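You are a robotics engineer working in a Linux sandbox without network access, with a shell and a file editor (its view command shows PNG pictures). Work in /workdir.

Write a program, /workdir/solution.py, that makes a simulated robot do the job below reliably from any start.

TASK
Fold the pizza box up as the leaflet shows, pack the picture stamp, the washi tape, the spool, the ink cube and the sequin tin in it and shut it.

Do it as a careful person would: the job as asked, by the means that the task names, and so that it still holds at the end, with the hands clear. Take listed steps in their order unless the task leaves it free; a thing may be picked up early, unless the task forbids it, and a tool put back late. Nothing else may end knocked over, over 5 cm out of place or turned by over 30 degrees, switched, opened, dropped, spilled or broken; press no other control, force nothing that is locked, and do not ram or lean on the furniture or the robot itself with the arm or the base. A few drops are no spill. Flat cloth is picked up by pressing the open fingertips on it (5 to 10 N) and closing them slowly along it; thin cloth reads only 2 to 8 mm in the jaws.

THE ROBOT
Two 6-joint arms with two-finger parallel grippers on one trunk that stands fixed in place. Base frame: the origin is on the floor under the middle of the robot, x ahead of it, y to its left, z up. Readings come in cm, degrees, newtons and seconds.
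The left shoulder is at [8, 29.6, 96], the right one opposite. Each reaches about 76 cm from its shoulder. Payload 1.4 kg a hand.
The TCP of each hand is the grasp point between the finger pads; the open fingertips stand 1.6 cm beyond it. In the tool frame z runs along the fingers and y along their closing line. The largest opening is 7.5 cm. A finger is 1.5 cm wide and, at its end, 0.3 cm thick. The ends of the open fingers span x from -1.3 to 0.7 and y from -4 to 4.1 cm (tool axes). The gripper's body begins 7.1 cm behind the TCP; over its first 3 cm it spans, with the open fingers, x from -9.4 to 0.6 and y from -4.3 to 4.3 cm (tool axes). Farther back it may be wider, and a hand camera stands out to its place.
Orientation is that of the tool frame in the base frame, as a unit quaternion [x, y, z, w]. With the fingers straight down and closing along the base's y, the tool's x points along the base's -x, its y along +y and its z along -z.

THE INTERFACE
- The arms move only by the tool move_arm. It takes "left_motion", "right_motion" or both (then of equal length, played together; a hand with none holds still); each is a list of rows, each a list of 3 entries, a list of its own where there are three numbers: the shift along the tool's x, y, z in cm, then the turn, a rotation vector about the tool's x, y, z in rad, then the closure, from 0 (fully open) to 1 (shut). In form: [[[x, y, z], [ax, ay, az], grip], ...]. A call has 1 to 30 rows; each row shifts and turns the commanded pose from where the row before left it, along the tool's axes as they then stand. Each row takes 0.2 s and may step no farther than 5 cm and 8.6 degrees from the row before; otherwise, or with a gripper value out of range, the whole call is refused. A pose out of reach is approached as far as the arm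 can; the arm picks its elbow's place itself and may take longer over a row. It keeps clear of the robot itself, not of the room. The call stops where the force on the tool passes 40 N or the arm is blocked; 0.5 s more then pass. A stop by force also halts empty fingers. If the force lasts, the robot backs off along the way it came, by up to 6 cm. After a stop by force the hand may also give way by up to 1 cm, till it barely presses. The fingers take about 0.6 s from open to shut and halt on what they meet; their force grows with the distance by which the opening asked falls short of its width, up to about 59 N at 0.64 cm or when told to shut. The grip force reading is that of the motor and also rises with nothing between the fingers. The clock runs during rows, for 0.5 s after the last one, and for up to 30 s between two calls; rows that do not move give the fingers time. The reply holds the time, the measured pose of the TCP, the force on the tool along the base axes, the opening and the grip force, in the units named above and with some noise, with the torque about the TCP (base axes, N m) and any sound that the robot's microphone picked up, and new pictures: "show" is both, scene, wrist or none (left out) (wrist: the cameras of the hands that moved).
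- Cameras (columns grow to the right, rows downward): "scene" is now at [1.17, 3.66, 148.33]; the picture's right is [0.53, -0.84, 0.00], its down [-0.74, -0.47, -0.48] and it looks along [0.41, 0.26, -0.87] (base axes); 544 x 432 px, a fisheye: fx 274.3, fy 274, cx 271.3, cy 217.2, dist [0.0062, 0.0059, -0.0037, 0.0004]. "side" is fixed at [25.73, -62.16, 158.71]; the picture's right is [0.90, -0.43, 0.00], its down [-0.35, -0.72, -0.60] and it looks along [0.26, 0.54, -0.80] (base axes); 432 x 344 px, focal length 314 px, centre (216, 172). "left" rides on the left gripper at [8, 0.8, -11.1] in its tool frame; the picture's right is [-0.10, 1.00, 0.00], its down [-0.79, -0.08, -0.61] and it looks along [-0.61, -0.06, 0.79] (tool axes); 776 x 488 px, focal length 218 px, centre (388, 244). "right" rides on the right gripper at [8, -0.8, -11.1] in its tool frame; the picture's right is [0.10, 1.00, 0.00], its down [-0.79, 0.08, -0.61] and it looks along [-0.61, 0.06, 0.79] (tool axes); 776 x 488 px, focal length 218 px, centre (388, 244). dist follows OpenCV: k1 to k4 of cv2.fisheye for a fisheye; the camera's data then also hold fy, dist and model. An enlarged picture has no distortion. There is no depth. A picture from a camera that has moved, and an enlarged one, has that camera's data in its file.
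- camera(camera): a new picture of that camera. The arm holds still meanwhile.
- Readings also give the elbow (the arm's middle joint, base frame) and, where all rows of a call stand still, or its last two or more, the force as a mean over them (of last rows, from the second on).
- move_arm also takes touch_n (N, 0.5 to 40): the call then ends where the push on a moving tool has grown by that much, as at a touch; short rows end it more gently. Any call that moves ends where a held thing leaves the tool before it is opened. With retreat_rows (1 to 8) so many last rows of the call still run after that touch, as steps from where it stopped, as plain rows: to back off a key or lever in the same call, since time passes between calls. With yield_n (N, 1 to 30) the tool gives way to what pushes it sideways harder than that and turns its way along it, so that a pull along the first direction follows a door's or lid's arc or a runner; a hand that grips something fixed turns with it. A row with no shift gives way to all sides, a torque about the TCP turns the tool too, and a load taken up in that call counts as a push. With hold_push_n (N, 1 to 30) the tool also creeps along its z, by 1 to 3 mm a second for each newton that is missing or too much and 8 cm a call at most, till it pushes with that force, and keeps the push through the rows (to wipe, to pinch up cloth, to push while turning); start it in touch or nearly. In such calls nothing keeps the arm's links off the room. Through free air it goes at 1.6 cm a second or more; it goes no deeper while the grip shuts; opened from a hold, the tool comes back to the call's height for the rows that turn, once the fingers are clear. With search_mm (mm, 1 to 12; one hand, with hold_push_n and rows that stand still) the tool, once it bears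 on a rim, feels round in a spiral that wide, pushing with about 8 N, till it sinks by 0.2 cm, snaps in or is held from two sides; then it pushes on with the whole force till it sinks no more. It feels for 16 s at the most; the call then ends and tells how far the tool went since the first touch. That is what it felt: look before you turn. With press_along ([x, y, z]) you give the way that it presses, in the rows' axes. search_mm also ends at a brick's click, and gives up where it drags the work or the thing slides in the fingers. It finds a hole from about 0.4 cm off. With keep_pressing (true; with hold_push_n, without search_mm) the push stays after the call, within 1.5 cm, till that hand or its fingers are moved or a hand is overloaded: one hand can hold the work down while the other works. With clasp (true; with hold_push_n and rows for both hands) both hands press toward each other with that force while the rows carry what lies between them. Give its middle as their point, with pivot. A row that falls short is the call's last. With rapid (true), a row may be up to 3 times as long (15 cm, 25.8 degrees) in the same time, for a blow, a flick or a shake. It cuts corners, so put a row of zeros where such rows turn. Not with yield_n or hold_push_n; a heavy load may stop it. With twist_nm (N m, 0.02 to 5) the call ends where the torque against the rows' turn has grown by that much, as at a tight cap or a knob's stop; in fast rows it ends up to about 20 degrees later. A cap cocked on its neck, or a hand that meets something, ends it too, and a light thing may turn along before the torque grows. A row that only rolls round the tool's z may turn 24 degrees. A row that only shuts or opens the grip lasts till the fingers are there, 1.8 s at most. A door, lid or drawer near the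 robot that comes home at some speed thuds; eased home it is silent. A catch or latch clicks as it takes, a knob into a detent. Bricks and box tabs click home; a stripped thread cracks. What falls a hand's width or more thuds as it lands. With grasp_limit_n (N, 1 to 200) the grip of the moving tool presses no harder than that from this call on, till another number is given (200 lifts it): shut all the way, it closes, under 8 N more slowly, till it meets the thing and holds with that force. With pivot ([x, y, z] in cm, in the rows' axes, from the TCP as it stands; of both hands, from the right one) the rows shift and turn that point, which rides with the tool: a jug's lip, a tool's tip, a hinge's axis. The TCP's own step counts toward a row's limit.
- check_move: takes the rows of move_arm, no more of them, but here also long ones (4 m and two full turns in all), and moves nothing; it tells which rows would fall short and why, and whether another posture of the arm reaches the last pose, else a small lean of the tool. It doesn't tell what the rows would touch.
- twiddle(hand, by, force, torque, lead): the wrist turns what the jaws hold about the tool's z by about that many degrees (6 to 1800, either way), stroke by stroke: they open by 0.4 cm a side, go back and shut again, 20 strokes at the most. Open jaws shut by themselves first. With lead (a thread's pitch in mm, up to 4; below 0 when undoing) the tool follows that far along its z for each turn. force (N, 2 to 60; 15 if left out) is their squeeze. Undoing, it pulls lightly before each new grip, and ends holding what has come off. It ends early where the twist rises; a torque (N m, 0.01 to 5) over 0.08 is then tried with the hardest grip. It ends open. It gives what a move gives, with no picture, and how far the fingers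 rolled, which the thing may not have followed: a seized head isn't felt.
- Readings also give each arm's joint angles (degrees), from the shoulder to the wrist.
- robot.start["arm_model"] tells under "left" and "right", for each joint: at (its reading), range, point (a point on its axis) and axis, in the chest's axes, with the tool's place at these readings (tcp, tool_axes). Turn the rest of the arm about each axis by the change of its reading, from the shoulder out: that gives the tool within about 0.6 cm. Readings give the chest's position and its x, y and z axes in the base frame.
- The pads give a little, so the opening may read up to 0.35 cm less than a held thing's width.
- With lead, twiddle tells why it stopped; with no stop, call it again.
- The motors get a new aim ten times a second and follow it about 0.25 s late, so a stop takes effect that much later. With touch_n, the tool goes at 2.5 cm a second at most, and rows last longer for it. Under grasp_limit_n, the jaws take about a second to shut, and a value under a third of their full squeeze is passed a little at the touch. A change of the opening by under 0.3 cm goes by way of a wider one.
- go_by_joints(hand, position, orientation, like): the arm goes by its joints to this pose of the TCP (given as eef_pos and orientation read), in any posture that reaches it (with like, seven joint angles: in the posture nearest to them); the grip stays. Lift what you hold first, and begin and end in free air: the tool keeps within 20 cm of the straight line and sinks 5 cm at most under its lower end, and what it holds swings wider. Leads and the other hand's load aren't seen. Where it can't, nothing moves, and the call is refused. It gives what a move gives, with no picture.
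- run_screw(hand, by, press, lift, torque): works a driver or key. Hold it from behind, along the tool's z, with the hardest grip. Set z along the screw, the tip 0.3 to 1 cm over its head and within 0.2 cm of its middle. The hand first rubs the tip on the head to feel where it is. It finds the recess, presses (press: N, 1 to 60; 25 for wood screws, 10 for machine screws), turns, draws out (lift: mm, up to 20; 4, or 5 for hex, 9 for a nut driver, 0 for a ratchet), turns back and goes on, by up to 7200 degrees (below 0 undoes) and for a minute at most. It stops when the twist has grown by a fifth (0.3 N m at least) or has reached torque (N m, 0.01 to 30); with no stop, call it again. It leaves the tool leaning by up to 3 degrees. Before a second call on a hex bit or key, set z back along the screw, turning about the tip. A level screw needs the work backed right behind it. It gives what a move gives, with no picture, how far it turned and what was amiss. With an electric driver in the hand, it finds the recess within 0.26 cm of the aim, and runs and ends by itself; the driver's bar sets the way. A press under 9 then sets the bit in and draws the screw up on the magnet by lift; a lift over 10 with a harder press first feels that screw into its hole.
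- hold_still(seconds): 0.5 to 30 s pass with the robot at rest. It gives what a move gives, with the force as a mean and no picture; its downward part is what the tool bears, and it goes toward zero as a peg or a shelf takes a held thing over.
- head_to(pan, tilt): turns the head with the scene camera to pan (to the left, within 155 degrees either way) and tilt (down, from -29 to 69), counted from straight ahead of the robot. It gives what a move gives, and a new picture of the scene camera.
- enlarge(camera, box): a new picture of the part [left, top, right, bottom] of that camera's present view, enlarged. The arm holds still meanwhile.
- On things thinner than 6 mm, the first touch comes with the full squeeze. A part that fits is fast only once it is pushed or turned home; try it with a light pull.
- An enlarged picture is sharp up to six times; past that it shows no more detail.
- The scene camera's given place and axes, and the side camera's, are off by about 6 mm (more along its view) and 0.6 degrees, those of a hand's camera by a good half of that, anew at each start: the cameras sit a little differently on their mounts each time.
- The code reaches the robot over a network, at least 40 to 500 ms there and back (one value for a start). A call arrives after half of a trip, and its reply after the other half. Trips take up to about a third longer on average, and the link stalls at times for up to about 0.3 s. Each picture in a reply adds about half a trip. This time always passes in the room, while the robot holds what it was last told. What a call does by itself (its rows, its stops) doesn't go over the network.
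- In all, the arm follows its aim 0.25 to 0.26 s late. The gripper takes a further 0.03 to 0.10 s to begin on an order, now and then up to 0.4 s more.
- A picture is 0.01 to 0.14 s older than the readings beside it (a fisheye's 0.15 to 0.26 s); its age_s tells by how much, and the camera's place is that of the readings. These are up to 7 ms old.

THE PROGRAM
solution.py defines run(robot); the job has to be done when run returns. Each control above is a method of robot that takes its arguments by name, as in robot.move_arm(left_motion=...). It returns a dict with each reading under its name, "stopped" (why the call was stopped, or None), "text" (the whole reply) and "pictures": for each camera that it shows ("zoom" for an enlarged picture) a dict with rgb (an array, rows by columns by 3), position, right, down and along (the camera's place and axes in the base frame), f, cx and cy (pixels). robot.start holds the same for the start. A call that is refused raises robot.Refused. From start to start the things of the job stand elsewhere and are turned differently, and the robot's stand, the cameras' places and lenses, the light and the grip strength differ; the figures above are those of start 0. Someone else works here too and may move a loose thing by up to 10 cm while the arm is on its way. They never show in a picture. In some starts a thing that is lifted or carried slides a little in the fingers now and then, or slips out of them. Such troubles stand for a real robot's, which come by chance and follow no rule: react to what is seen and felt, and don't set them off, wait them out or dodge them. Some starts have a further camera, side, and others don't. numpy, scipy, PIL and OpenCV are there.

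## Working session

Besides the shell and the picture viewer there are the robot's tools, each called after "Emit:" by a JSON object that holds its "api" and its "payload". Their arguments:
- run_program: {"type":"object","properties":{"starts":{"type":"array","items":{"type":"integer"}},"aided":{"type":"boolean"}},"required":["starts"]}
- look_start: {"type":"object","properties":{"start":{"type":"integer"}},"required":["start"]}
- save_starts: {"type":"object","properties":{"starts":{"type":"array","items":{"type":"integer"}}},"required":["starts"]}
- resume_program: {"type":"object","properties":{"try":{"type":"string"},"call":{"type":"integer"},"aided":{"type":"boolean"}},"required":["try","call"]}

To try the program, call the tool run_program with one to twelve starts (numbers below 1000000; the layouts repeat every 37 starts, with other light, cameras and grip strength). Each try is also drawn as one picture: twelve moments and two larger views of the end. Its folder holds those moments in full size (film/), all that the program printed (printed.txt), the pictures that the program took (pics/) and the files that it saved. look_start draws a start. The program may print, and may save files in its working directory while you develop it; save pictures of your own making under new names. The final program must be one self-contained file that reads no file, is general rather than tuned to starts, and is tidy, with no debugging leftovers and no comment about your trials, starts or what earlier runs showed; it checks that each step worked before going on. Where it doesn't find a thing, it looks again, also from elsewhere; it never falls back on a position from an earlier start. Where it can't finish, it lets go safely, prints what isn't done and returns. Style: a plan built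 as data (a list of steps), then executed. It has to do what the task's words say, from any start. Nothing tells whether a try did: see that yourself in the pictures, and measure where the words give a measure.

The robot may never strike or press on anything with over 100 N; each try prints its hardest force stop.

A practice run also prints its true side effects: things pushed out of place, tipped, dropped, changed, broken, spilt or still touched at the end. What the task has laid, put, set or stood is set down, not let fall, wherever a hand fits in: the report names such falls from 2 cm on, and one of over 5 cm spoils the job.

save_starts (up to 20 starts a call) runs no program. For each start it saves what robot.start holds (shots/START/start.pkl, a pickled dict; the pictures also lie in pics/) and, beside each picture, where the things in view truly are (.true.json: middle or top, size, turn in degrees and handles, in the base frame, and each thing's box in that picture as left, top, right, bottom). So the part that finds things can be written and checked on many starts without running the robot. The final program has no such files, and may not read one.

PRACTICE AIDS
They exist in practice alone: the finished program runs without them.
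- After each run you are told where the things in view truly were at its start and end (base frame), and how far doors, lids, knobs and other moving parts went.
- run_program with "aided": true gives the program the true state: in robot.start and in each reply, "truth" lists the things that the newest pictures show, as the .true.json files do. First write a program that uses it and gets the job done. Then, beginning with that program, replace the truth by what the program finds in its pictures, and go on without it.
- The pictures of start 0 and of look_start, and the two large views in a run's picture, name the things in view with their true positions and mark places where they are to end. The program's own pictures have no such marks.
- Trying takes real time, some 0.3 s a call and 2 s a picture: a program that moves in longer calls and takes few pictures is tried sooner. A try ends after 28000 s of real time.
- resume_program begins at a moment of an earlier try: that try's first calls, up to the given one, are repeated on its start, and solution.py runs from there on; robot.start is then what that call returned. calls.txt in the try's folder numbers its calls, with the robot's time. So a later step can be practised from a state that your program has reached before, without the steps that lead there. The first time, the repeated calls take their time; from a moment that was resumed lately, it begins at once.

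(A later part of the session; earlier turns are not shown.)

```bash
cd /workdir && wc -l src/*.py && cat src/d_arm.py
```

```text
    84 src/a_geom.py
   130 src/b_model.py
   178 src/c_fit.py
   297 src/d_arm.py
   296 src/e_reach.py
   496 src/f_fold.py
   128 src/g_find.py
   215 src/g_pack.py
   241 src/h_lid.py
   290 src/w_main.py
    23 src/x_dbg.py
  2378 total
# The arms. A pose is that of the point midway between the fingertips.

TIP = vec(0, 0, 1.6)
CAMERA = vec(8.5, 0, -13)
HEEL = vec(-9.4, 0, -12)
WIDEST = 7.5
JOINTS = [0, 1, 3, 4, 5, 6]
STIFFNESS = vec(250, 280, 300, 20, 17, 12)  # N m per radian
SCATTER = vec(0.15, 0.15, 0.15, 0.4, 0.4, 0.4)  # of the hand's error about what the offsets of its joints explain


class Trouble(Exception):
    """A step could not be done."""


class Blocked(Trouble):
    """An arm could not get to its place."""


class Stopped(Exception):
    """A move was stopped, and the attempt has to be broken off."""


def hand_turn(yaw, lean=0.0, lean_to=0.0):
    """Fingers down and the hand's back facing yaw, then leant so that the tips lead toward lean_to."""
    return spin(np.cross(toward(lean_to), Z) * lean) @ spin(Z * yaw) @ DOWN


class Arm:
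    """One arm: its kinematics, its last command, and how far it truly lies from its readings."""

    def __init__(self, name, start):
        model = start["arm_model"][name]
        self.name = name
        self.zero, self.range, self.axes = (np.array(model[k])[JOINTS] for k in ("at", "range", "axis"))
        self.pivots = np.array(model["point"])[JOINTS] + start["chest position"]
        self.zero_turn = Rotation.from_matrix(np.array(model["tool_axes"]).T).as_matrix()
        self.zero_tip = np.array(model["tcp"]) + start["chest position"] + self.zero_turn @ TIP
        wrist = self.pivots[5] + self.axes[5] * ((self.pivots[4] - self.pivots[5]) @ self.axes[5])
        self.wrist = (wrist - self.zero_tip) @ self.zero_turn
        self.links = np.diff(np.vstack([self.pivots[:4], wrist]) @ (toward(self.bearing(wrist)) + 1j * Z))
        self.zero_posture = self.posture(self.zero_tip, self.zero_turn)
        self.signs = np.sign(wrap(self.posture(*self.forward(self.zero + 1)[:2]) - self.zero_posture))
        self.offsets, self.error, self.mount = np.zeros(6), np.zeros(6), None
        self.read(start)
        self.command, self.unsure = (self.tip, self.turn, self.width), 0.3

    def halted(self, width):
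        """Notes that the robot has put the commanded pose about where the hand is."""
        self.command, self.unsure = (self.tip, self.turn, width), 4.0

    def align(self):
        """Draws the noted command toward the reading of the free hand. Tells whether that has changed it much."""
        tip, turn, width = self.command
        shift, turning = self.tip - tip, unspin(turn.T @ self.turn)
        size = max(np.linalg.norm(shift), np.linalg.norm(turning) / 3)
        self.unsure = 1.0 if size > 1.1 else (self.unsure + 0.01) / (self.unsure + 1)
        self.command = (tip + self.unsure * shift, turn @ spin(self.unsure * turning), width)
        return self.unsure * size > 0.4

    def read(self, reply):
        self.turn = Rotation.from_quat(reply[self.name + "_orientation"]).as_matrix()
        self.tip = reply[self.name + "_eef_pos"] + self.turn @ TIP
        self.width = reply[self.name + "_width"]
        self.squeeze = reply[self.name + "_grasp_force"]
        self.force = np.array(reply[self.name + "_contact_force"])
        self.joints = np.array(reply[self.name + "_joint angles"])[JOINTS]

    def leverage(self, tip, turn):
        """How far one degree at each joint shifts and turns the hand at a pose."""
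        joints = self.solve(tip, turn)[0]
        _, _, pivots, axes = self.forward(self.joints if np.isnan(joints).any() else joints)
        return np.c_[np.radians(np.cross(axes, tip - pivots)), axes]

    def error_at(self, tip, turn):
        """The shift and turn from the reading to a true pose: by the joints' offsets, and what the last look added."""
        return self.offsets @ self.leverage(tip, turn) + self.error

    def true(self, tip, turn):
        pose = tip, turn
        for _ in range(3):
            error = self.error_at(*pose)
            pose = tip + error[:3], spin(error[3:]) @ turn
        return pose

    def as_read(self, tip, turn):
        error = self.error_at(tip, turn)
        return tip - error[:3], spin(-error[3:]) @ turn

    def pose(self):
        return self.true(self.tip, self.turn)

    def bearing(self, point):
        return heading(point - self.pivots[0])

    def forward(self, joints):
        turn, shift, pivots, axes = np.eye(3), np.zeros(3), [], []
        for pivot, axis, change in zip(self.pivots, self.axes, joints - self.zero):
            pivots.append(turn @ pivot + shift)
            axes.append(turn @ axis)
            step = spin(axes[-1] * change)
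            turn, shift = step @ turn, step @ (shift - pivots[-1]) + pivots[-1]
        return turn @ self.zero_tip + shift, turn @ self.zero_turn, np.array(pivots), np.array(axes)

    def posture(self, tip, turn):
        """The six angles that the links make at given poses; nan where these are out of reach."""
        wrist = tip + turn @ self.wrist - self.pivots[0]
        out = unit(wrist * (1, 1, 0))
        across, fingers = np.cross(Z, out), turn[..., 2]
        hand = np.angle((fingers * out).sum(-1) + 1j * fingers[..., 2])
        shoulder, upper, fore, last = self.links
        span = (wrist * out).sum(-1) + 1j * wrist[..., 2] - shoulder - abs(last) * np.exp(1j * hand)
        bend = (abs(span) ** 2 - abs(upper) ** 2 - abs(fore) ** 2) / (2 * abs(upper * fore))
        elbow = -np.arccos(np.where(abs(bend) < 1, bend, np.nan))
        rise = np.angle(span / (abs(upper) + abs(fore) * np.exp(1j * np.nan_to_num(elbow))))
        axle = np.cross(fingers, across)
        roll = np.arctan2((axle * turn[..., 1]).sum(-1), (axle * turn[..., 0]).sum(-1))
        return np.degrees(np.stack([np.arctan2(out[..., 1], out[..., 0]), rise, elbow, hand - rise - elbow,
                                    np.arcsin((fingers * across).sum(-1).clip(-1, 1)), roll], -1))

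    def solve(self, tip, turn):
        """The joints' readings for true poses, and their least distance from a limit (below 0: out of reach)."""
        middle = self.range.mean(1)
        bent = self.signs * (self.posture(tip, turn) - self.zero_posture)
        joints = middle + wrap(self.zero + bent - self.offsets - middle)
        margin = (self.range[:, 1] - middle - abs(joints - middle) - (0, 0, 27, 0, 0, 0)).min(-1)
        from_trunk = np.min([(tip + turn @ part)[..., 0] - x for part, x in ((self.wrist, 23), (CAMERA, 19), (HEEL, 21.5))], 0)
        return joints, np.nan_to_num(np.minimum(margin, 8 * from_trunk), nan=-60.0)

    def margin(self, pose):
        return self.solve(*pose[:2])[1]

    def forearm(self, tip, turn):
        """Three points along the forearm at given poses."""
        bearing, rise, elbow = np.exp(1j * np.radians(np.moveaxis(self.posture(tip, turn), -1, 0)[:3, ..., None]))
        shoulder, upper, fore, _ = self.links
        side = shoulder + rise * (abs(upper) + abs(fore) * elbow * vec(0.33, 0.66, 1))
        return self.pivots[0] + np.stack([side.real * bearing.real, side.real * bearing.imag, side.imag], -1)

    def raised(self, pose, height):
        """The pose lifted to at least this height, leant outward as far as the wrist needs for that."""
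        tip = pose[0] + Z * max(0, height - pose[0][2])
        turns = [spin(np.cross(toward(self.bearing(tip)), Z) * lean) @ pose[1] for lean in range(0, 50, 7)]
        return tip, next((turn for turn in turns if self.margin((tip, turn)) > 1), pose[1]), pose[2]

    def pointing(self, point, aside=0.0):
        """A pose from which the hand's camera has a clear view of a point on the table."""
        bearing = self.bearing(point)
        turns = [hand_turn(bearing + aside, lean, bearing) for lean in range(0, 61, 10)]
        poses = [(point - distance * turn[:, 2] + 4 * Z, turn, WIDEST) for distance in range(8, 45, 6) for turn in turns]
        return max(poses, key=lambda pose: min(4, self.margin(pose)))

    def pressing(self, pose, force, point=None):
        """The pose to command so that the soft arm rests at the given one, pushing at a point."""
        tip, turn, width = pose
        leverage = self.leverage(tip, turn)
        moment = np.cross(np.zeros(3) if point is None else point - tip, force)
        give = np.degrees(leverage @ np.r_[np.degrees(force), moment] / 100 / STIFFNESS) @ leverage
        return tip + give[:3], spin(give[3:]) @ turn, width

    def view(self, pic):
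        return dict(pic, position=pic["position"] + self.turn @ self.mount)


def find_mount(arm, pics):
    """How far the hand's camera sits from its given place, from where the open fingertips stay dark in all pictures."""
    pic = pics[-1]
    grey = np.max([cv2.GaussianBlur(one["rgb"].max(2), (0, 0), 1.2) for one in pics], 0)
    scale = pic["f"] / 14.6
    corners = [arm.tip + arm.turn @ vec(0.55, y, -0.05) for y in (-3.92, 3.92)]
    rays = []
    for corner in corners:
        u, v = project(pic, corner)
        left, top = max(0, int(u - 1.2 * scale)), max(0, int(v - 1.2 * scale))
        patch = grey[top:int(v + 1.6 * scale), left:int(u + 1.2 * scale)]
        dark = patch < (np.percentile(patch, 3) + np.percentile(patch, 65)) / 2
        _, labels, stats, _ = cv2.connectedComponentsWithStats(
            cv2.morphologyEx(dark.astype(np.uint8), cv2.MORPH_OPEN, np.ones((5, 5))))
        if len(stats) < 2:
            return None
        rows, columns = np.nonzero(labels == 1 + stats[1:, 4].argmax())
        rays.append(ray(pic, left + columns[rows < rows.min() + 0.08 * scale].mean(), top + rows.min() - 1))
    depths = np.linalg.lstsq(np.c_[-rays[0], rays[1]], corners[1] - corners[0], rcond=None)[0]
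    eyes = [corner - depth * r for corner, depth, r in zip(corners, depths, rays)]
    mount = arm.turn.T @ (np.mean(eyes, 0) - pic["position"])
    return mount if np.linalg.norm(eyes[0] - eyes[1]) < 0.2 and np.linalg.norm(mount) < 1.5 else None


def calibrate(arms, sightings, rough):
    """Sets the offsets of all joints from looks at the blank, and tells its true place.

    A sighting holds the arm, its true pose and its error as found, and the place found with them.
    """
    rows, values = np.zeros((len(sightings), 15, 6)), np.zeros((len(sightings), 6))
    for row, value, (arm, (tip, turn), error, place) in zip(rows, values, sightings):
        along = np.array([(*X, 0, 0, 0), (*Y, 0, 0, 0), (*np.radians(np.cross(Z, tip - place)), *Z)])
        first = 6 * arms.index(arm)
        row[first:first + 6], row[12:] = arm.leverage(tip, turn) / SCATTER, -along / SCATTER
        value[:] = (error - wrap(place - rough) @ along) / SCATTER
    trust = np.ones(len(sightings))
    for _ in range(4):
        found = np.linalg.solve(np.einsum("k,kia,kja->ij", trust, rows, rows) + np.eye(15) / 1.5 ** 2,
                                np.einsum("k,kia,ka->i", trust, rows, values))
        trust = 1 / (1 + ((values - found @ rows) ** 2).sum(1) / 20)
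    for arm, offsets in zip(arms, found[:12].reshape(2, 6)):
        arm.offsets, arm.error = offsets, np.zeros(6)
    return rough + found[12:]


class Body:
    """The robot's moves, in true poses."""

    def __init__(self, robot):
        self.robot = robot
        self.left, self.right = self.arms = [Arm(name, robot.start) for name in ("left", "right")]
        self.reply = robot.start
        self.clicks = self.stops = 0

    def note(self, reply):
        self.reply = reply
        self.clicks += str(reply.get("heard")).count("click")
        for arm in self.arms:
            arm.read(reply)
            arm.unsure += 0.5 * bool(reply["stopped"])

    def move_both(self, paths, pace=3.0, swing=8.0, **options):
        """Moves arms through their lists of (tip, turn, opening), pace cm and swing degrees to a row."""
        rows, passed = {arm: [] for arm in paths}, {arm: [] for arm in paths}
        for poses in zip(*paths.values()):
            goals = {arm: (*arm.as_read(tip, turn), width) for arm, (tip, turn, width) in zip(paths, poses)}
            legs = {arm: (goal[0] - arm.command[0], unspin(arm.command[1].T @ goal[1])) for arm, goal in goals.items()}
            count = int(max(max(np.linalg.norm(s) / pace, np.linalg.norm(t) / swing) for s, t in legs.values())) + 1
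            for arm, (shift, turning) in legs.items():
                tip, turn, width = arm.command
                step = spin(turning / count)
                for opening in np.linspace(width, goals[arm][2], count + 1)[1:]:
                    rows[arm].append([(turn.T @ shift / count + TIP - step @ TIP).tolist(),
                                      np.radians(turning / count).tolist(),
                                      float(np.clip(1 - opening / WIDEST, 0, 1))])
                    tip, turn = tip + shift / count, turn @ step
                    passed[arm].append((*arm.true(tip, turn), opening))
                arm.command = goals[arm]
        for first in range(0, max(map(len, rows.values())), 30):
            self.note(self.robot.move_arm(
                **{arm.name + "_motion": rows[arm][first:first + 30] for arm in rows}, **options))
            if self.reply["stopped"] or "out of reach" in self.reply["text"]:
                for arm in rows:
                    arm.halted(arm.command[2])
                slipped = re.search(r"row (\d+).*held thing", self.reply["stopped"] or "")
                if slipped:
                    rest = {arm: poses[min(first + int(slipped[1]), len(poses) - 1):] for arm, poses in passed.items()}
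                    for arm in rows:
                        arm.halted(rest[arm][0][2])
                    return self.move_both(rest, **options)
                self.stops += 1
                if "other arm" in (self.reply["stopped"] or ""):
                    raise Blocked("the arms are in each other's way")
                return False
        return True

    def move(self, arm, *poses, **options):
        return self.move_both({arm: poses}, **options)

    def back_off(self, arm, width, height=5):
        """Opens the jaws where the hand has been stopped, and lifts it."""
        tip, turn = arm.pose()
        self.move(arm, *[(tip + 0.4 * Z, turn, width)] * 3, (tip + height * Z, turn, width), pace=1)

    def wait(self, seconds):
        self.note(self.robot.hold_still(seconds=seconds))

    def hold_down(self, arm, force):
        """Has an arm press straight down from where it is, and go on so until it is moved."""
        tip, turn, width = arm.command
        self.move(arm, *[(*arm.true(tip, turn), width)] * 10, hold_push_n=force, press_along=(-turn[2]).tolist(),
                  keep_pressing=True)
        arm.halted(width)

    def bear_down(self, arm, poses, force):
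        """Presses at one pose after the other, until the push is felt."""
        for pose in poses:
            if not self.move(arm, arm.pressing(pose, force), pace=0.4) or arm.force[2] > -0.9 * force[2]:
                break

    def travel(self, arm, pose, height=TABLE + 9):
        """Goes up to a safe height, over by the joints' own way, and down to the pose."""
        here = (*arm.true(*arm.command[:2]), arm.command[2])
        rise, drop = arm.raised(here, height), arm.raised(pose, height)
        (first, ok), (last, _) = (arm.solve(*end[:2]) for end in (rise, drop))
        first = first if ok > -5 else arm.joints
        way = []
        for share in np.linspace(0, 1, int(np.nan_to_num(np.abs(last - first).max()) / 24) + 2)[1:-1]:
            way.append(arm.raised((*arm.true(*arm.forward(first + share * (last - first))[:2]), pose[2]), height))
        arrived = self.move(arm, rise, *way, drop, pose, pace=4.5)
        return self.move(arm, pose) if arrived and arm.align() else arrived
```

```bash
cd /workdir && cat src/w_main.py && cat src/e_reach.py
```

```text
# The job.

FINGERTIPS = [300, 165, 476, 275]
PARKED = {name: (vec(32, 42 * s, 97), hand_turn(20 * s, 20, 20 * s), WIDEST) for name, s in (("left", 1), ("right", -1))}


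class Job:
    """What is known of the table, the box and the goods, and the work on them."""

    def __init__(self, robot):
        self.robot, self.body = robot, Body(robot)
        self.box = self.room = self.resting = self.taken = None
        self.drift, self.doubt, self.spans = (2, 2, 4), (0.7, 0.7, 0.6, 3, 3, 2), {}
        self.parked = set()
        self.goods, self.packed = {}, {}

    def overview(self, pan=0):
        self.let_go()
        return self.robot.head_to(pan=pan, tilt=62)["pictures"]["scene"]

    def close_up(self, point):
        scene = self.overview()
        u, v = np.clip(project(scene, point), 85, np.array(scene["rgb"].shape[1::-1]) - 85).astype(int).tolist()
        return self.robot.enlarge(camera="scene", box=[u - 80, v - 80, u + 80, v + 80])["pictures"]["zoom"]

    def picture(self, arm):
        pic = arm.view(self.robot.camera(camera=arm.name)["pictures"][arm.name])
        return shifted(pic, arm.tip, arm.error_at(*arm.pose()))

    def in_box(self, point):
        return abs(self.box.local(point)[:2]).max() < 8

    def ground(self, point):
        return TABLE + CARD if self.in_box(point) else BOARD_TOP if self.room.off_board(point) < 0.3 else TABLE

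    def survey(self):
        """Finds the blank and the table's edges from above, and then lets each hand find its own errors."""
        found = next(filter(None, (find_layout(self.overview(pan)) for pan in (0, -20, 20))), None)
        if not found:
            raise Trouble("the flat box or the goods board is not to be seen")
        self.box, self.room = found
        rough, sightings = place_of(self.box), []
        for arm in sorted(self.body.arms, key=lambda arm: np.linalg.norm(arm.pivots[0] - self.box.point(0, 4))):
            self.park(self.other(arm))
            pics = []
            for aside in (20, 0, -20, 45, -45):
                self.go(arm, arm.pointing(self.box.point(0, 4), aside))
                pics.append(self.robot.enlarge(camera=arm.name, box=FINGERTIPS)["pictures"]["zoom"])
                arm.mount = find_mount(arm, pics) if len(pics) > 2 else None
                if arm.mount is not None:
                    break
            else:
                raise Trouble(f"the {arm.name} camera does not show the fingertips")
            for pose in (None, *self.room.viewpoints(arm, self.box, 8)):
                if pose:
                    self.go(arm, pose)
                self.drift = (0.7, 0.7, 1.5) if pose else (2, 2, 4)
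                if self.look(arm, views=[None]) if pose else self.look(arm):
                    sightings.append((arm, arm.pose(), arm.error_at(*arm.pose()), place_of(self.box)))
                    self.box = placed(self.box, calibrate(self.body.arms, sightings, rough))
        self.doubt = (0.2, 0.2, 0.2, 0.7, 0.7, 0.35)

    def expect(self, changes, shift=1.0, swivel=2.5):
        """Notes what a move should have done. The next look seeks each crease between its old and its new angle."""
        for name, angle in changes.items():
            low, high = self.spans.get(name, (self.box[name] - 20, self.box[name] + 25))
            self.spans[name] = (min(low, angle - 20), max(high, angle + 25))
        self.box = self.box.but(changes)
        self.drift = np.maximum(self.drift, (shift, shift, swivel))

    def glance(self, arm):
        """Fits the box to a new picture of a hand's camera: the box, the hand's error and how well they match."""
        pic = arm.view(self.robot.camera(camera=arm.name)["pictures"][arm.name])
        loose = {**dict(zip(("x", "y", "yaw"), self.drift)), **{name: 15 if name in self.spans else 1.5 for name in CREASES}}
        error = arm.error_at(*arm.pose()) - 0.4 * arm.error
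        fit = Fit(Sight(pic, self.box, self.room), self.box, arm.tip, error, self.doubt, loose)
        found = fit.solve(self.spans)
        if found[2].get("all", 0) < 0.65:
            fit.roam(5, 15)
            found = max(found, fit.solve(self.spans), key=lambda option: option[2].get("all", 0) + 0.05 * (option is found))
        return found

    def look(self, arm, views=(None, 0, 45, -45)):
        """Measures the box with a hand's camera; from farther off and from other sides if it does not show well."""
        back = None
        for aside in views:
            if aside is not None:
                back = back or (*arm.true(*arm.command[:2]), arm.command[2])
                self.park(self.other(arm))
                doubted = np.mean([MIDDLES[NAMES.index(name)] for name in self.spans or ["floor"]], 0)
                self.go(arm, (*arm.pointing(self.box.point(*0.7 * doubted[:2]), aside)[:2], back[2]))
            box, error, match = self.glance(arm)
            if match.get("all", 0) > 0.55:
                break
            if len(views) == 1:
                return False
        else:
            raise Trouble("the box does not look as it should")
        self.box, arm.error = box, arm.error + error - arm.error_at(*arm.pose())
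        self.drift = (0.2, 0.2, 0.4)
        self.spans = {name: span for name, span in self.spans.items() if match.get(name, 0) < 0.5}
        if back:
            self.go(arm, back)
        return True

    def in_room(self, pose):
        """Where a pose given for a box at the origin lies now."""
        spins, tips = spread(place_of(self.box)[None], pose[0][None])
        return tips[0, 0], spins[0] @ pose[1], pose[2]

    def other(self, arm):
        return self.body.arms[arm is self.body.left]

    def go(self, arm, pose):
        """Brings an arm to a pose, over everything that stands on the table."""
        self.unsteady(arm)
        self.parked.discard(arm)
        height = max(TABLE + 7, self.box.carry(MARK_AT, MARK_PANEL)[:, 2].max() + 2 if self.box else 0)
        tip, turn = arm.pose()
        if np.linalg.norm((pose[0] - tip)[:2]) < 4 and np.linalg.norm(unspin(turn.T @ pose[1])) < 8:
            height = pose[0][2]
        if not (self.body.travel(arm, pose, height) or self.body.travel(arm, pose, height)):
            raise Blocked(f"the {arm.name} arm could not get to its place")

    def park(self, arm):
        if arm not in self.parked:
            self.go(arm, PARKED[arm.name])
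            self.parked.add(arm)

    def steady(self, arm, rest):
        """Has an arm press the box to the table, or keep out of the way if there is no rest for it."""
        if rest is None:
            self.park(arm)
        elif not self.resting or self.resting[:2] != (arm, rest.key):
            worker = self.other(arm)
            if hand_gap([self.in_room(pose) for pose in rest.poses], (worker.tip, worker.turn, 0)) < 8:
                self.park(worker)
            self.go(arm, self.in_room(rest.poses[0]))
            self.look(arm)
            tip, turn, width = self.in_room(rest.poses[1])
            if rest.key[0] == "press":
                self.body.move(arm, (tip + 0.7 * Z, turn, width), (tip + 0.15 * Z, turn, width),
                               *(arm.pressing((tip, turn, width), -force * Z) for force in (5, 10)), pace=1.5)
                self.body.hold_down(arm, 12)
            else:
                self.body.move(arm, self.in_room(rest.poses[0]), (tip, turn, width), *[(tip, turn, 0)] * 4, pace=1.5,
                               grasp_limit_n=200)
            self.resting = (arm, rest.key, (tip, turn, width))

    def unsteady(self, arm, height=4.3):
        """Takes an arm off the box, if it steadies it."""
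        if self.resting and self.resting[0] is arm:
            _, key, (tip, turn, width) = self.resting
            self.resting = None
            if key[0] == "press":
                self.body.move(arm, (tip + 0.7 * Z, turn, width), pace=1)
            else:
                self.body.move(arm, *[(tip, turn, width)] * 3, (tip + height * Z, turn, width), pace=1)

    def let_go(self):
        for arm in self.body.arms:
            self.park(arm)

    def shift_box(self, arm, way, goal):
        self.park(self.other(arm))
        self.go(arm, self.in_room(way.poses[0]))
        self.look(arm)
        move, start = self.body.move, place_of(self.box)
        over, on = map(self.in_room, way.poses)
        if way.key[0] == "press":
            step = (goal - start) * (1, 1, 0)
            goal = start + step
            pushed = [arm.pressing((on[0] + share * (step + 1.6 * unit(step)), *on[1:]), -Z * 11)
                      for share in (0, 0, 0.25, 0.5, 0.75, 1, 1)]
            move(arm, over, (on[0] + 0.5 * Z, *on[1:]))
            move(arm, *pushed, (on[0] + step + 0.5 * Z, *on[1:]), pace=1.0)
            self.box = placed(self.box, goal)
        else:
            move(arm, over, on, (*on[:2], 0), grasp_limit_n=200)
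            path = []
            for share in np.linspace(0, 1, 7):
                self.box = placed(self.box, start + share * wrap(goal - start))
                path.append((*self.in_room(way.poses[1])[:2], 0))
            move(arm, *path, pace=1.5, swing=5)
            move(arm, *[self.in_room(way.poses[1])] * 2)
        move(arm, self.in_room(way.poses[0]))
        self.expect({}, 1.5, 4)

    def ready(self, tasks, later):
        """One of the tasks with an arm, a way and a rest for it.

        The box is moved first if none can be reached, or if it has crept too near the table's edge.
        Where no place suits, the arms may go a little nearer to their limits.
        """
        arms, room = self.body.arms, self.room
        for moves_left in range(5, -1, -1):
            origin, here = placed(self.box, (0, 0, 0)), place_of(self.box)
            wanted, needed = [task.ways(origin) for task in tasks], tasks[0].next_ways(origin)
            choices = ((task, room.choose(arms, ways, here, self.resting)) for task, ways in zip(tasks, wanted))
            choice = next(((task, *choice) for task, choice in choices if choice), None)
            if choice and room.footing(here[None])[0] > 4.5 and (not needed or room.choose(arms, needed, here)):
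                return choice
            coming = [task.ways(origin) for task in later]
            found = moves_left and (room.better_place(arms, self.box, wanted, needed, coming)
                                    or needed and not choice and room.better_place(arms, self.box, wanted, None, coming))
            if found:
                self.shift_box(*found)
            elif choice:
                return choice
            elif room.slack > 6:
                break
            room.slack += 4 * (not found or moves_left == 2)
        raise Trouble(f"the {tasks[0].name} cannot be reached")

    def work(self, tasks, later):
        """Does the tasks of one step in whichever order suits. A way that turns out to be blocked is given up."""
        tasks, blocks = [task for task in tasks if not task.done(self)], 0
        while tasks:
            try:
                task, arm, way, rest = self.ready(tasks, later)
                others = [other for other in tasks if other is not task]
                self.finish(task, arm, way, rest, others or later)
                tasks, self.room.barred, self.room.slack = others, set(), 0
            except Blocked:
                blocks += 1
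                if blocks > 10:
                    raise
                self.room.barred.add(self.taken)
                self.let_go()
                self.expect({})

    def take(self, task, arm, way, rest):
        self.taken = arm, way.key, rest and rest.key
        task.approach(self, arm, way, rest)

    def finish(self, task, arm, way, rest, later):
        """Attempts a task until it is seen to be done."""
        self.take(task, arm, way, rest)
        for _ in range(task.attempts):
            if task.done(self):
                return
            _, arm, way, rest = self.ready([task], later)
            if (arm, way.key, rest and rest.key) != self.taken or self.far_from(arm, way) or rest and not self.resting:
                self.take(task, arm, way, rest)
            stops = self.body.stops
            task.attempt(self, arm, way.key)
            if self.body.stops > stops:
                self.unsteady(self.other(arm))
            task.check(self, arm, way)
        if not task.done(self):
            raise Trouble(f"the {task.name} did not come right in {task.attempts} attempts")

    def far_from(self, arm, way):
        return np.linalg.norm(self.in_room(way.poses[0])[0] - arm.tip) > 4


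def make_plan():
    """The steps in the leaflet's order: what each is called, and its tasks."""
    packing = [Pack(good) for good in GOODS]
    return [
        ("stand the sides up", [Fold(f"{hand} side", 5.13, 62, 140) for hand in ("right", "left")]),
        ("crease the sides", [PressSide(f"{hand} side") for hand in ("right", "left")]),
        ("turn the ears in", [TurnEar(f"{hand} {end} ear", *angles)
                              for end, *angles in (("back", 85, 163), ("front", 82, 157)) for hand in ("right", "left")]),
        ("raise the front wall", [RaiseFront()]),
        ("roll the inner wall into its slots", [RollIn()]),
        ("stand the wings up", [Fold(f"{hand} wing", 4.28, 87, 163, (-2, 0, 2)) for hand in ("right", "left")]),
        ("stand the flap up", [Fold("flap", 4.18, 51, 83, (-3, 0, 3), 3)]),
        ("pack the goods", packing),
        ("set right any that have shifted", packing),
        ("raise the back wall", [LiftLid()]),
        ("shut the lid", [ShutLid()]),
        ("press the tabs home", [PressRidge()]),
    ]


def run(robot):
    job, plan = Job(robot), make_plan()
    finished = 0
    try:
        job.survey()
        for task in dict.fromkeys(task for _, tasks in plan for task in tasks):
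            task.prepare(job)
        for title, tasks in plan:
            job.work(tasks, next((later for _, later in plan[finished:] if later is not tasks), []))
            finished += 1
            print("done:", title)
    except (Trouble, robot.Refused) as trouble:
        print(f"stopped, as {trouble}; not done:", ", ".join(title for title, _ in plan[finished:]))
    job.let_go()
# What can be reached, and where the box has to stand for it.

HAND_CORNERS = np.array([(x, s * y, -h) for x, y, h in ((0, 0.5, 0), (-9.7, 5, 8.2), (0.6, 6, 7.5), (10, 3, 12),
                                                        (-4.5, 4, 22)) for s in (1, -1)], float)

HAND_BALLS = np.array([(8, 0, -13.5, 3.8), (-4.6, 0, -18, 7.6), (-6, 0, -25, 7), (0, 0, -2.5, 3.8), (-3, 0, -7, 4.6),
                       *((x, y, -10.2, 3.7) for x in (-7, -1.8) for y in (-2, 2))])

# One way to do a task: its settings, its poses for a box at the origin, the ways in which the other hand may
# steady the box meanwhile (None if it need not), and the arms that may take it.
Way = namedtuple("Way", "key poses cost rests arms", defaults=[None, ("left", "right")])


def hand_gap(poses, other):
    """The least gap between a hand at any of the poses and the other hand."""
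< truncated lines 306-311 >
....0):
    """How many of the points lie in the hand."""
    tip, turn, width = pose
    x, y, z = ((points - tip) @ turn).T
    y, h = abs(y), -z
    beyond_pad = y - width / 2
    finger = [h, 8.7 - h, x + 0.9 + 0.87 * h, 0.9 - x, beyond_pad, 0.6 + 0.27 * h - beyond_pad]
    palm = [h - 8, 21 - h, x + 10, 1.5 - x, 5.2 - y]
    camera = [h - 11.3, 17 - h, x, 10.7 - x, 3.5 - y]
    return int(np.any([np.min(part, 0) > -margin for part in (finger, palm, camera)], 0).sum())


def raised_edges(box, *but):
    points = box.carry(MARK_AT, MARK_PANEL)
    return points[(points[:, 2] > TABLE + 1) & ~np.isin(MARK_PANEL, [NAMES.index(name) for name in but])]


def place_of(box):
    return vec(box["x"], box["y"], box["yaw"])


def placed(box, place):
    return box.but(dict(zip(("x", "y", "yaw"), place)))


def spread(places, points):
    """The turn of each place, and the points as they lie for a box at each place."""
    turns = Rotation.from_rotvec(np.radians(places[:, 2:]) * Z).as_matrix()
    return turns, points @ turns.transpose(0, 2, 1) + (places * (1, 1, 0))[:, None]


def carried(places, poses):
    """The tips and turns of the poses for a box at each place."""
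    spins, tips = spread(places, np.array([pose[0] for pose in poses]))
    return tips, spins[:, None] @ np.array([pose[1] for pose in poses])


def forearm_gap(places, poses_by_arm):
    """For each place of the box, the least gap between either forearm and the other arm."""
    balls = []
    for arm, poses in poses_by_arm.items():
        tips, turns = carried(places, poses)
        hand = tips[..., None, :] + HAND_BALLS[:3, :3] @ turns.swapaxes(-1, -2)
        balls.append(np.concatenate([arm.forearm(tips, turns), hand], -2))
    radii = np.r_[5, 5, 5, HAND_BALLS[:3, 3]]
    gaps = np.linalg.norm(balls[0][..., None, :] - balls[1][..., None, :, :], axis=-1) - radii[:, None] - radii
    gaps[..., 3:, 3:] = np.inf
    return np.nan_to_num(gaps.min((1, 2, 3)))


class Room:
    """The free strip of the table, from its near edge to what stands behind, and the goods board in it."""

    def __init__(self, near, far, board):
        self.near, self.far, self.board = near, far, board
        self.goods_height, self.barred, self.slack = 4, set(), 0

    def off_board(self, points):
        x, y, yaw = self.board
        return (abs(((points - (x, y, 0)) @ spin(Z * yaw))[..., :2]) - BOARD / 2).max(-1)

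    def bare(self, points):
        """Whether nothing but the table and the box can show at these points."""
        return (points[..., 0] > self.near + 2) & (self.off_board(points) > 2)

    def footing(self, places):
        """How far the box's weight lies from the table's edge at each place, whether the lid is open or shut."""
        return places[:, 0] - 6 * sin(places[:, 2]).clip(0) - self.near

    def box_room(self, box, places):
        """The least clearance of the box at each place, from the table's edge too."""
        corners = np.vstack([np.c_[PANELS[name][3], np.zeros(len(PANELS[name][3]))] @ turn.T + shift
                             for name, (turn, shift) in box.frames().items()])
        _, points = spread(places, np.vstack([corners, box.carry(MARK_AT, MARK_PANEL)[::8]]))
        x, y, height = np.moveaxis(points - TABLE * Z, -1, 0)
        from_goods = np.maximum(self.off_board(points) + 1.3 * (height > 2.5), height - self.goods_height)
        return np.min([self.footing(places) - 5, self.far - x.max(1), x.min(1) - 15, 68 - abs(y).max(1), from_goods.min(1)], 0)

    def reach(self, arm, poses, places):
        """For each place of the box, the margin in degrees with which the arm can take all the poses.

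        A fingertip on the card needs the table under it; one beside the card only has to miss the table's edge.
        """
        tips, turns, widths = (np.array(column) for column in zip(*poses))
        at, turned = carried(places, poses)
        margin = arm.solve(at, turned)[1].min(1)
        good = margin > -self.slack
        if good.any():
            hands = HAND_CORNERS * np.where(HAND_CORNERS[:, 2:] == 0, widths[:, None, None] + 0.5, 1)
            corners = (tips[:, None] + hands @ turns.transpose(0, 2, 1)).reshape(-1, 3)
            height = corners[:, 2] - TABLE
            points = spread(places[good], corners)[1]
            from_goods = np.maximum(self.off_board(points), height - self.goods_height)
            room = np.minimum(self.far + 0.3 * height - points[..., 0], from_goods)
            from_edge = points[..., 0] - self.near
            on_table = np.select([height < 0.1, height < 1], [abs(from_edge + 0.4) - 1.4, from_edge - 1.8], np.inf)
            margin[good] = np.min([margin[good], 8 * room.min(1), 8 * on_table.min(1)], 0)
        return margin + self.slack

    def viewpoints(self, arm, box, count):
        """Poses over the blank that differ so as to tell most about the offsets of an arm's joints."""
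        poses, origin, here = [], placed(box, (0, 0, 0)), place_of(box)[None]
        for x, y, aside, (lean, lean_aside), distance in product(
                (-10, 0, 10), (-11, 4, 20), (-60, 0, 60), ((0, 0), (22, 0), (42, 0), (30, 60), (30, -60)), (8, 15)):
            bearing = arm.bearing(box.point(x, y)) - box["yaw"]
            turn = hand_turn(bearing + aside, lean, bearing + lean_aside)
            pose = origin.point(x, y, 2) - distance * turn[:, 2], turn, WIDEST
            if self.reach(arm, [pose], here)[0] > 4:
                poses.append((*(part[0, 0] for part in carried(here, [pose])), WIDEST))
        gains = np.array([rows @ rows.T for rows in (arm.leverage(*pose[:2]) / SCATTER for pose in poses)])
        chosen = []
        for _ in range(min(count, len(poses))):
            chosen.append(np.linalg.det(np.eye(6) + gains[chosen].sum(0) + gains).argmax())
        return [poses[number] for number in chosen]

    def options(self, arms, ways, places, to_beat=0.0):
        """Yields each arm, way and rest of the other hand, with its margin at each place, less a share of its cost."""
        known = {}
        for (arm, other), way in product((arms, arms[::-1]), ways):
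            if arm.name not in way.arms:
                continue
            margin = self.reach(arm, way.poses, places) - way.cost / 3
            if way.rests is None and (arm, way.key, None) not in self.barred:
                yield margin, arm, way, None
            for rest in way.rests if way.rests and (margin > 0).any() else ():
                if (other, rest.key) not in known:
                    known[other, rest.key] = self.reach(other, rest.poses, places) - rest.cost / 3
                between = heading(way.poses[0][0] - rest.poses[0][0]) + places[:, 2]
                uncrossed = (95 - abs(wrap(between - heading(arm.pivots[0] - other.pivots[0])))) / 3
                both = np.min([margin, known[other, rest.key], uncrossed], 0)
                good = both > np.maximum(0, to_beat)
                if good.any() and (arm, way.key, rest.key) not in self.barred:
                    gap = forearm_gap(places[good], {arm: way.poses, other: rest.poses[1:2]})
                    both[good] = np.minimum(both[good], 3 * (gap - 2.5))
                    yield both, arm, way, rest

    def best_reach(self, arms, ways, places):
        best = np.full(len(places), -60.0)
        for margin, *_ in self.options(arms, ways, places, best):
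            np.maximum(best, margin, out=best)
        return best

    def choose(self, arms, ways, place, resting=None):
        """The arm, way and rest that suit best where the box stands; None if none will do."""
        def effort(arm, way):
            if resting and resting[:2] == (arm, way.key):
                return -3
            spins, tips = spread(place[None], way.poses[0][0][None])
            journey = abs(arm.solve(tips[0, 0], spins[0] @ way.poses[0][1])[0] - arm.joints).sum()
            return 0.7 * way.cost + np.nan_to_num(journey) ** 0.5 / 2

        scored = [(min(margin[0], 9) - effort(arm, way) - (effort(arms[arm is arms[0]], rest) if rest else 0),
                   arm, way, rest) for margin, arm, way, rest in self.options(arms, ways, place[None]) if margin[0] > 0]
        return max(scored, key=lambda option: option[0])[1:] if scored else None

    def drawing(self, arm, box, poses):
        """The best straight row of places, from where the box stands, at which the arm takes one pose after the other."""
        moves = np.array(list(product(range(-20, 21, 2), range(-24, 25, 2), range(-48, 49, 6))), float)
        rows = place_of(box) + np.linspace(0, 1, len(poses))[:, None, None] * moves
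        origin = placed(box, (0, 0, 0))
        margin = np.min([np.minimum(self.reach(arm, [pose], places), 3 * self.box_room(origin, places))
                         for pose, places in zip(poses[2:], rows[2:])], 0)
        return rows[:, np.argmax(np.minimum(margin, 8) - 0.1 * np.linalg.norm(moves * (1, 1, 0.4), axis=1))]

    def better_place(self, arms, box, wanted, needed, later):
        """A place that suits one of the wanted lists of ways, and many others; with the arm and hold to get there."""
        here, origin = place_of(box), placed(box, (0, 0, 0))
        moves = np.array(list(product(range(-22, 23, 2), range(-36, 37, 3), range(-110, 111, 10))), float)
        moves = moves[self.box_room(origin, here + moves) > 0]
        if len(moves) < 200:
            moves = np.vstack([moves + between for between in product((0, 1), (0, 1.5), (0, 5))])
        moves = moves[self.box_room(origin, here + moves) > 1.5]
        if needed:
            moves = moves[self.best_reach(arms, needed, here + moves) > 4]
        margins = np.array([self.best_reach(arms, ways, here + moves) for ways in wanted])
        suited = margins.max(0) > np.clip(margins.max(initial=0) - 2, 0.5, 3)
        moves, margins = moves[suited], margins[:, suited]
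        if not len(moves):
            return None
        worth = margins.max(0).clip(0, 12) + margins.clip(0, 9).sum(0)
        worth += 0.6 * self.footing(here + moves).clip(0, 11) - 0.15 * np.hypot(*moves[:, :2].T) - 0.08 * abs(moves[:, 2])
        served = margins.min(0) > 3
        for ways in later:
            worth += served * 0.6 * self.best_reach(arms, ways, here + moves).clip(0, 9)
        shares = np.linspace(0, 1, 5)
        least = min(0.5, self.box_room(origin, here[None])[0] - 0.5)
        free = np.all([self.box_room(origin, here + share * moves) > least for share in np.linspace(0, 1, 9)], 0)
        order = np.argsort(-worth[free])[:400]
        order = np.union1d(order, np.flatnonzero(moves[free, 2] == 0))
        moves, worth = moves[free][order], worth[free][order]
        options = []
        for way, arm in product(holds(origin) if len(moves) else [], arms):
            if self.reach(arm, way.poses, here[None])[0] > 2:
                margin = np.min([self.reach(arm, way.poses, here + share * moves) for share in shares], 0)
                able = (margin > 2) & ((way.key[0] != "press") | (moves[:, 2] == 0))
                total = np.where(able, worth + 0.3 * margin.clip(0, 10) - 0.3 * way.cost, -np.inf)
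                if able.any():
                    options.append((total.max(), arm, way, here + moves[total.argmax()]))
        return max(options, key=lambda option: option[0])[1:] if options else None


class Pinch:
    """Poses of a hand whose jaws close across a crease that lies on the table.

    Places are given outward from the crease and up from the card; a roll lifts the outer finger.
    """

    def __init__(self, box, name, station, flip, pitch, roll):
        _, at, out, _ = PANELS[name]
        self.roll = roll
        self.out = box.way(*out)
        self.along = np.cross(Z, self.out)
        self.crease = box.point(at[0], at[1], CARD + 0.6 * abs(sin(pitch))) + self.along * station
        self.upright = hand_turn(heading(self.out) + 90 * flip) @ spin(-Y * pitch)

    def inner(self, x, z, roll=0.0, width=WIDEST):
        """The pose with the inner fingertip at this place."""
        turn = spin(-self.along * roll)
        tip = self.crease + self.out * x + Z * (z + 0.3 * max(0, sin(roll))) + turn @ self.out * width / 2
        return tip, turn @ self.upright, width

    def outer(self, x, z, roll=0.0, width=WIDEST):
        return self.inner(x - width * cos(roll), z - width * sin(roll), roll, width)

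    def middle(self, x, z, roll=0.0, width=WIDEST):
        return self.inner(x - width / 2 * cos(roll), z - width / 2 * sin(roll), roll, width)

    def place(self, point):
        return (point - self.crease) @ self.out, point[2] - TABLE - CARD


def pinch_ways(box, name, stations, poses, but, pitches=(0, 15, 28), rolls=(0,)):
    """The ways to work across a crease; poses(pinch) are those that count, and the panels in but may be touched."""
    edges, ways = raised_edges(box, *but), []
    for key in product(stations, (1, -1), pitches, rolls):
        taken = poses(Pinch(box, name, *key))
        cost = 0.5 * abs(key[0]) + 0.1 * (key[2] + abs(key[3]))
        ways.append(Way(key, taken, cost + max(clashes(edges, pose) for pose in taken)))
    return ways


def presses(box, spots, width=5.0, leans=(0, 22, 36), changes=()):
    """The ways to press a flat panel to the table, clear of the panels through all changes. Poses: over it, on it."""
    edges, ways = np.vstack([raised_edges(box.but(change)) for change in ({}, *changes)]), []
    for (x, y), yaw, lean in product(spots, range(0, 360, 30), leans):
        poses = [(box.point(x, y, z + 0.6 * sin(lean)), hand_turn(yaw, lean, yaw), width) for z in (7, CARD)]
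        if not clashes(edges, poses[1], 0.7):
            ways.append(Way(("press", x, y, yaw, lean), poses, 0.1 * lean + 0.2 * abs(x)))
    return ways


def clamps(box, pitches):
    """The ways to hold the box by an upright wall. Poses: over it, on it."""
    ways = []
    for name in ("right side", "left side", "front"):
        angle, middle = box[name], 0.33 * (name == "front")
        if 70 < angle < 100 and (name != "front" or box["top"] + box["inner"] > 150):
            def poses(pinch):
                return [pinch.middle(r * cos(angle) - middle, r * sin(angle), angle - 90, 3.4) for r in (7.5, 3.2)]
            ways += [way._replace(key=(name, *way.key))
                     for way in pinch_ways(box, name, (-3, 0, 3), poses, (name, "top", "inner"), pitches)]
    return ways


def steadied(ways, rests, until=None):
    """The ways, each with those rests of the other hand that keep clear of its poses, up to the given one."""
    return [way._replace(rests=[rest for rest in rests if hand_gap(way.poses[:until], rest.poses[1]) > 1])
            for way in ways]


def holds(box):
    """The ways to move the box: to press on a flat panel and slide it, or to carry it by a wall."""
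    slides = presses(box, ((0, 0), (0, 22), (5, 0), (-5, 0)), 2.0, (0, 25)) if box["top"] < 45 else []
    return [way._replace(cost=way.cost + 6) for way in slides] + clamps(box, (0, 25))
```

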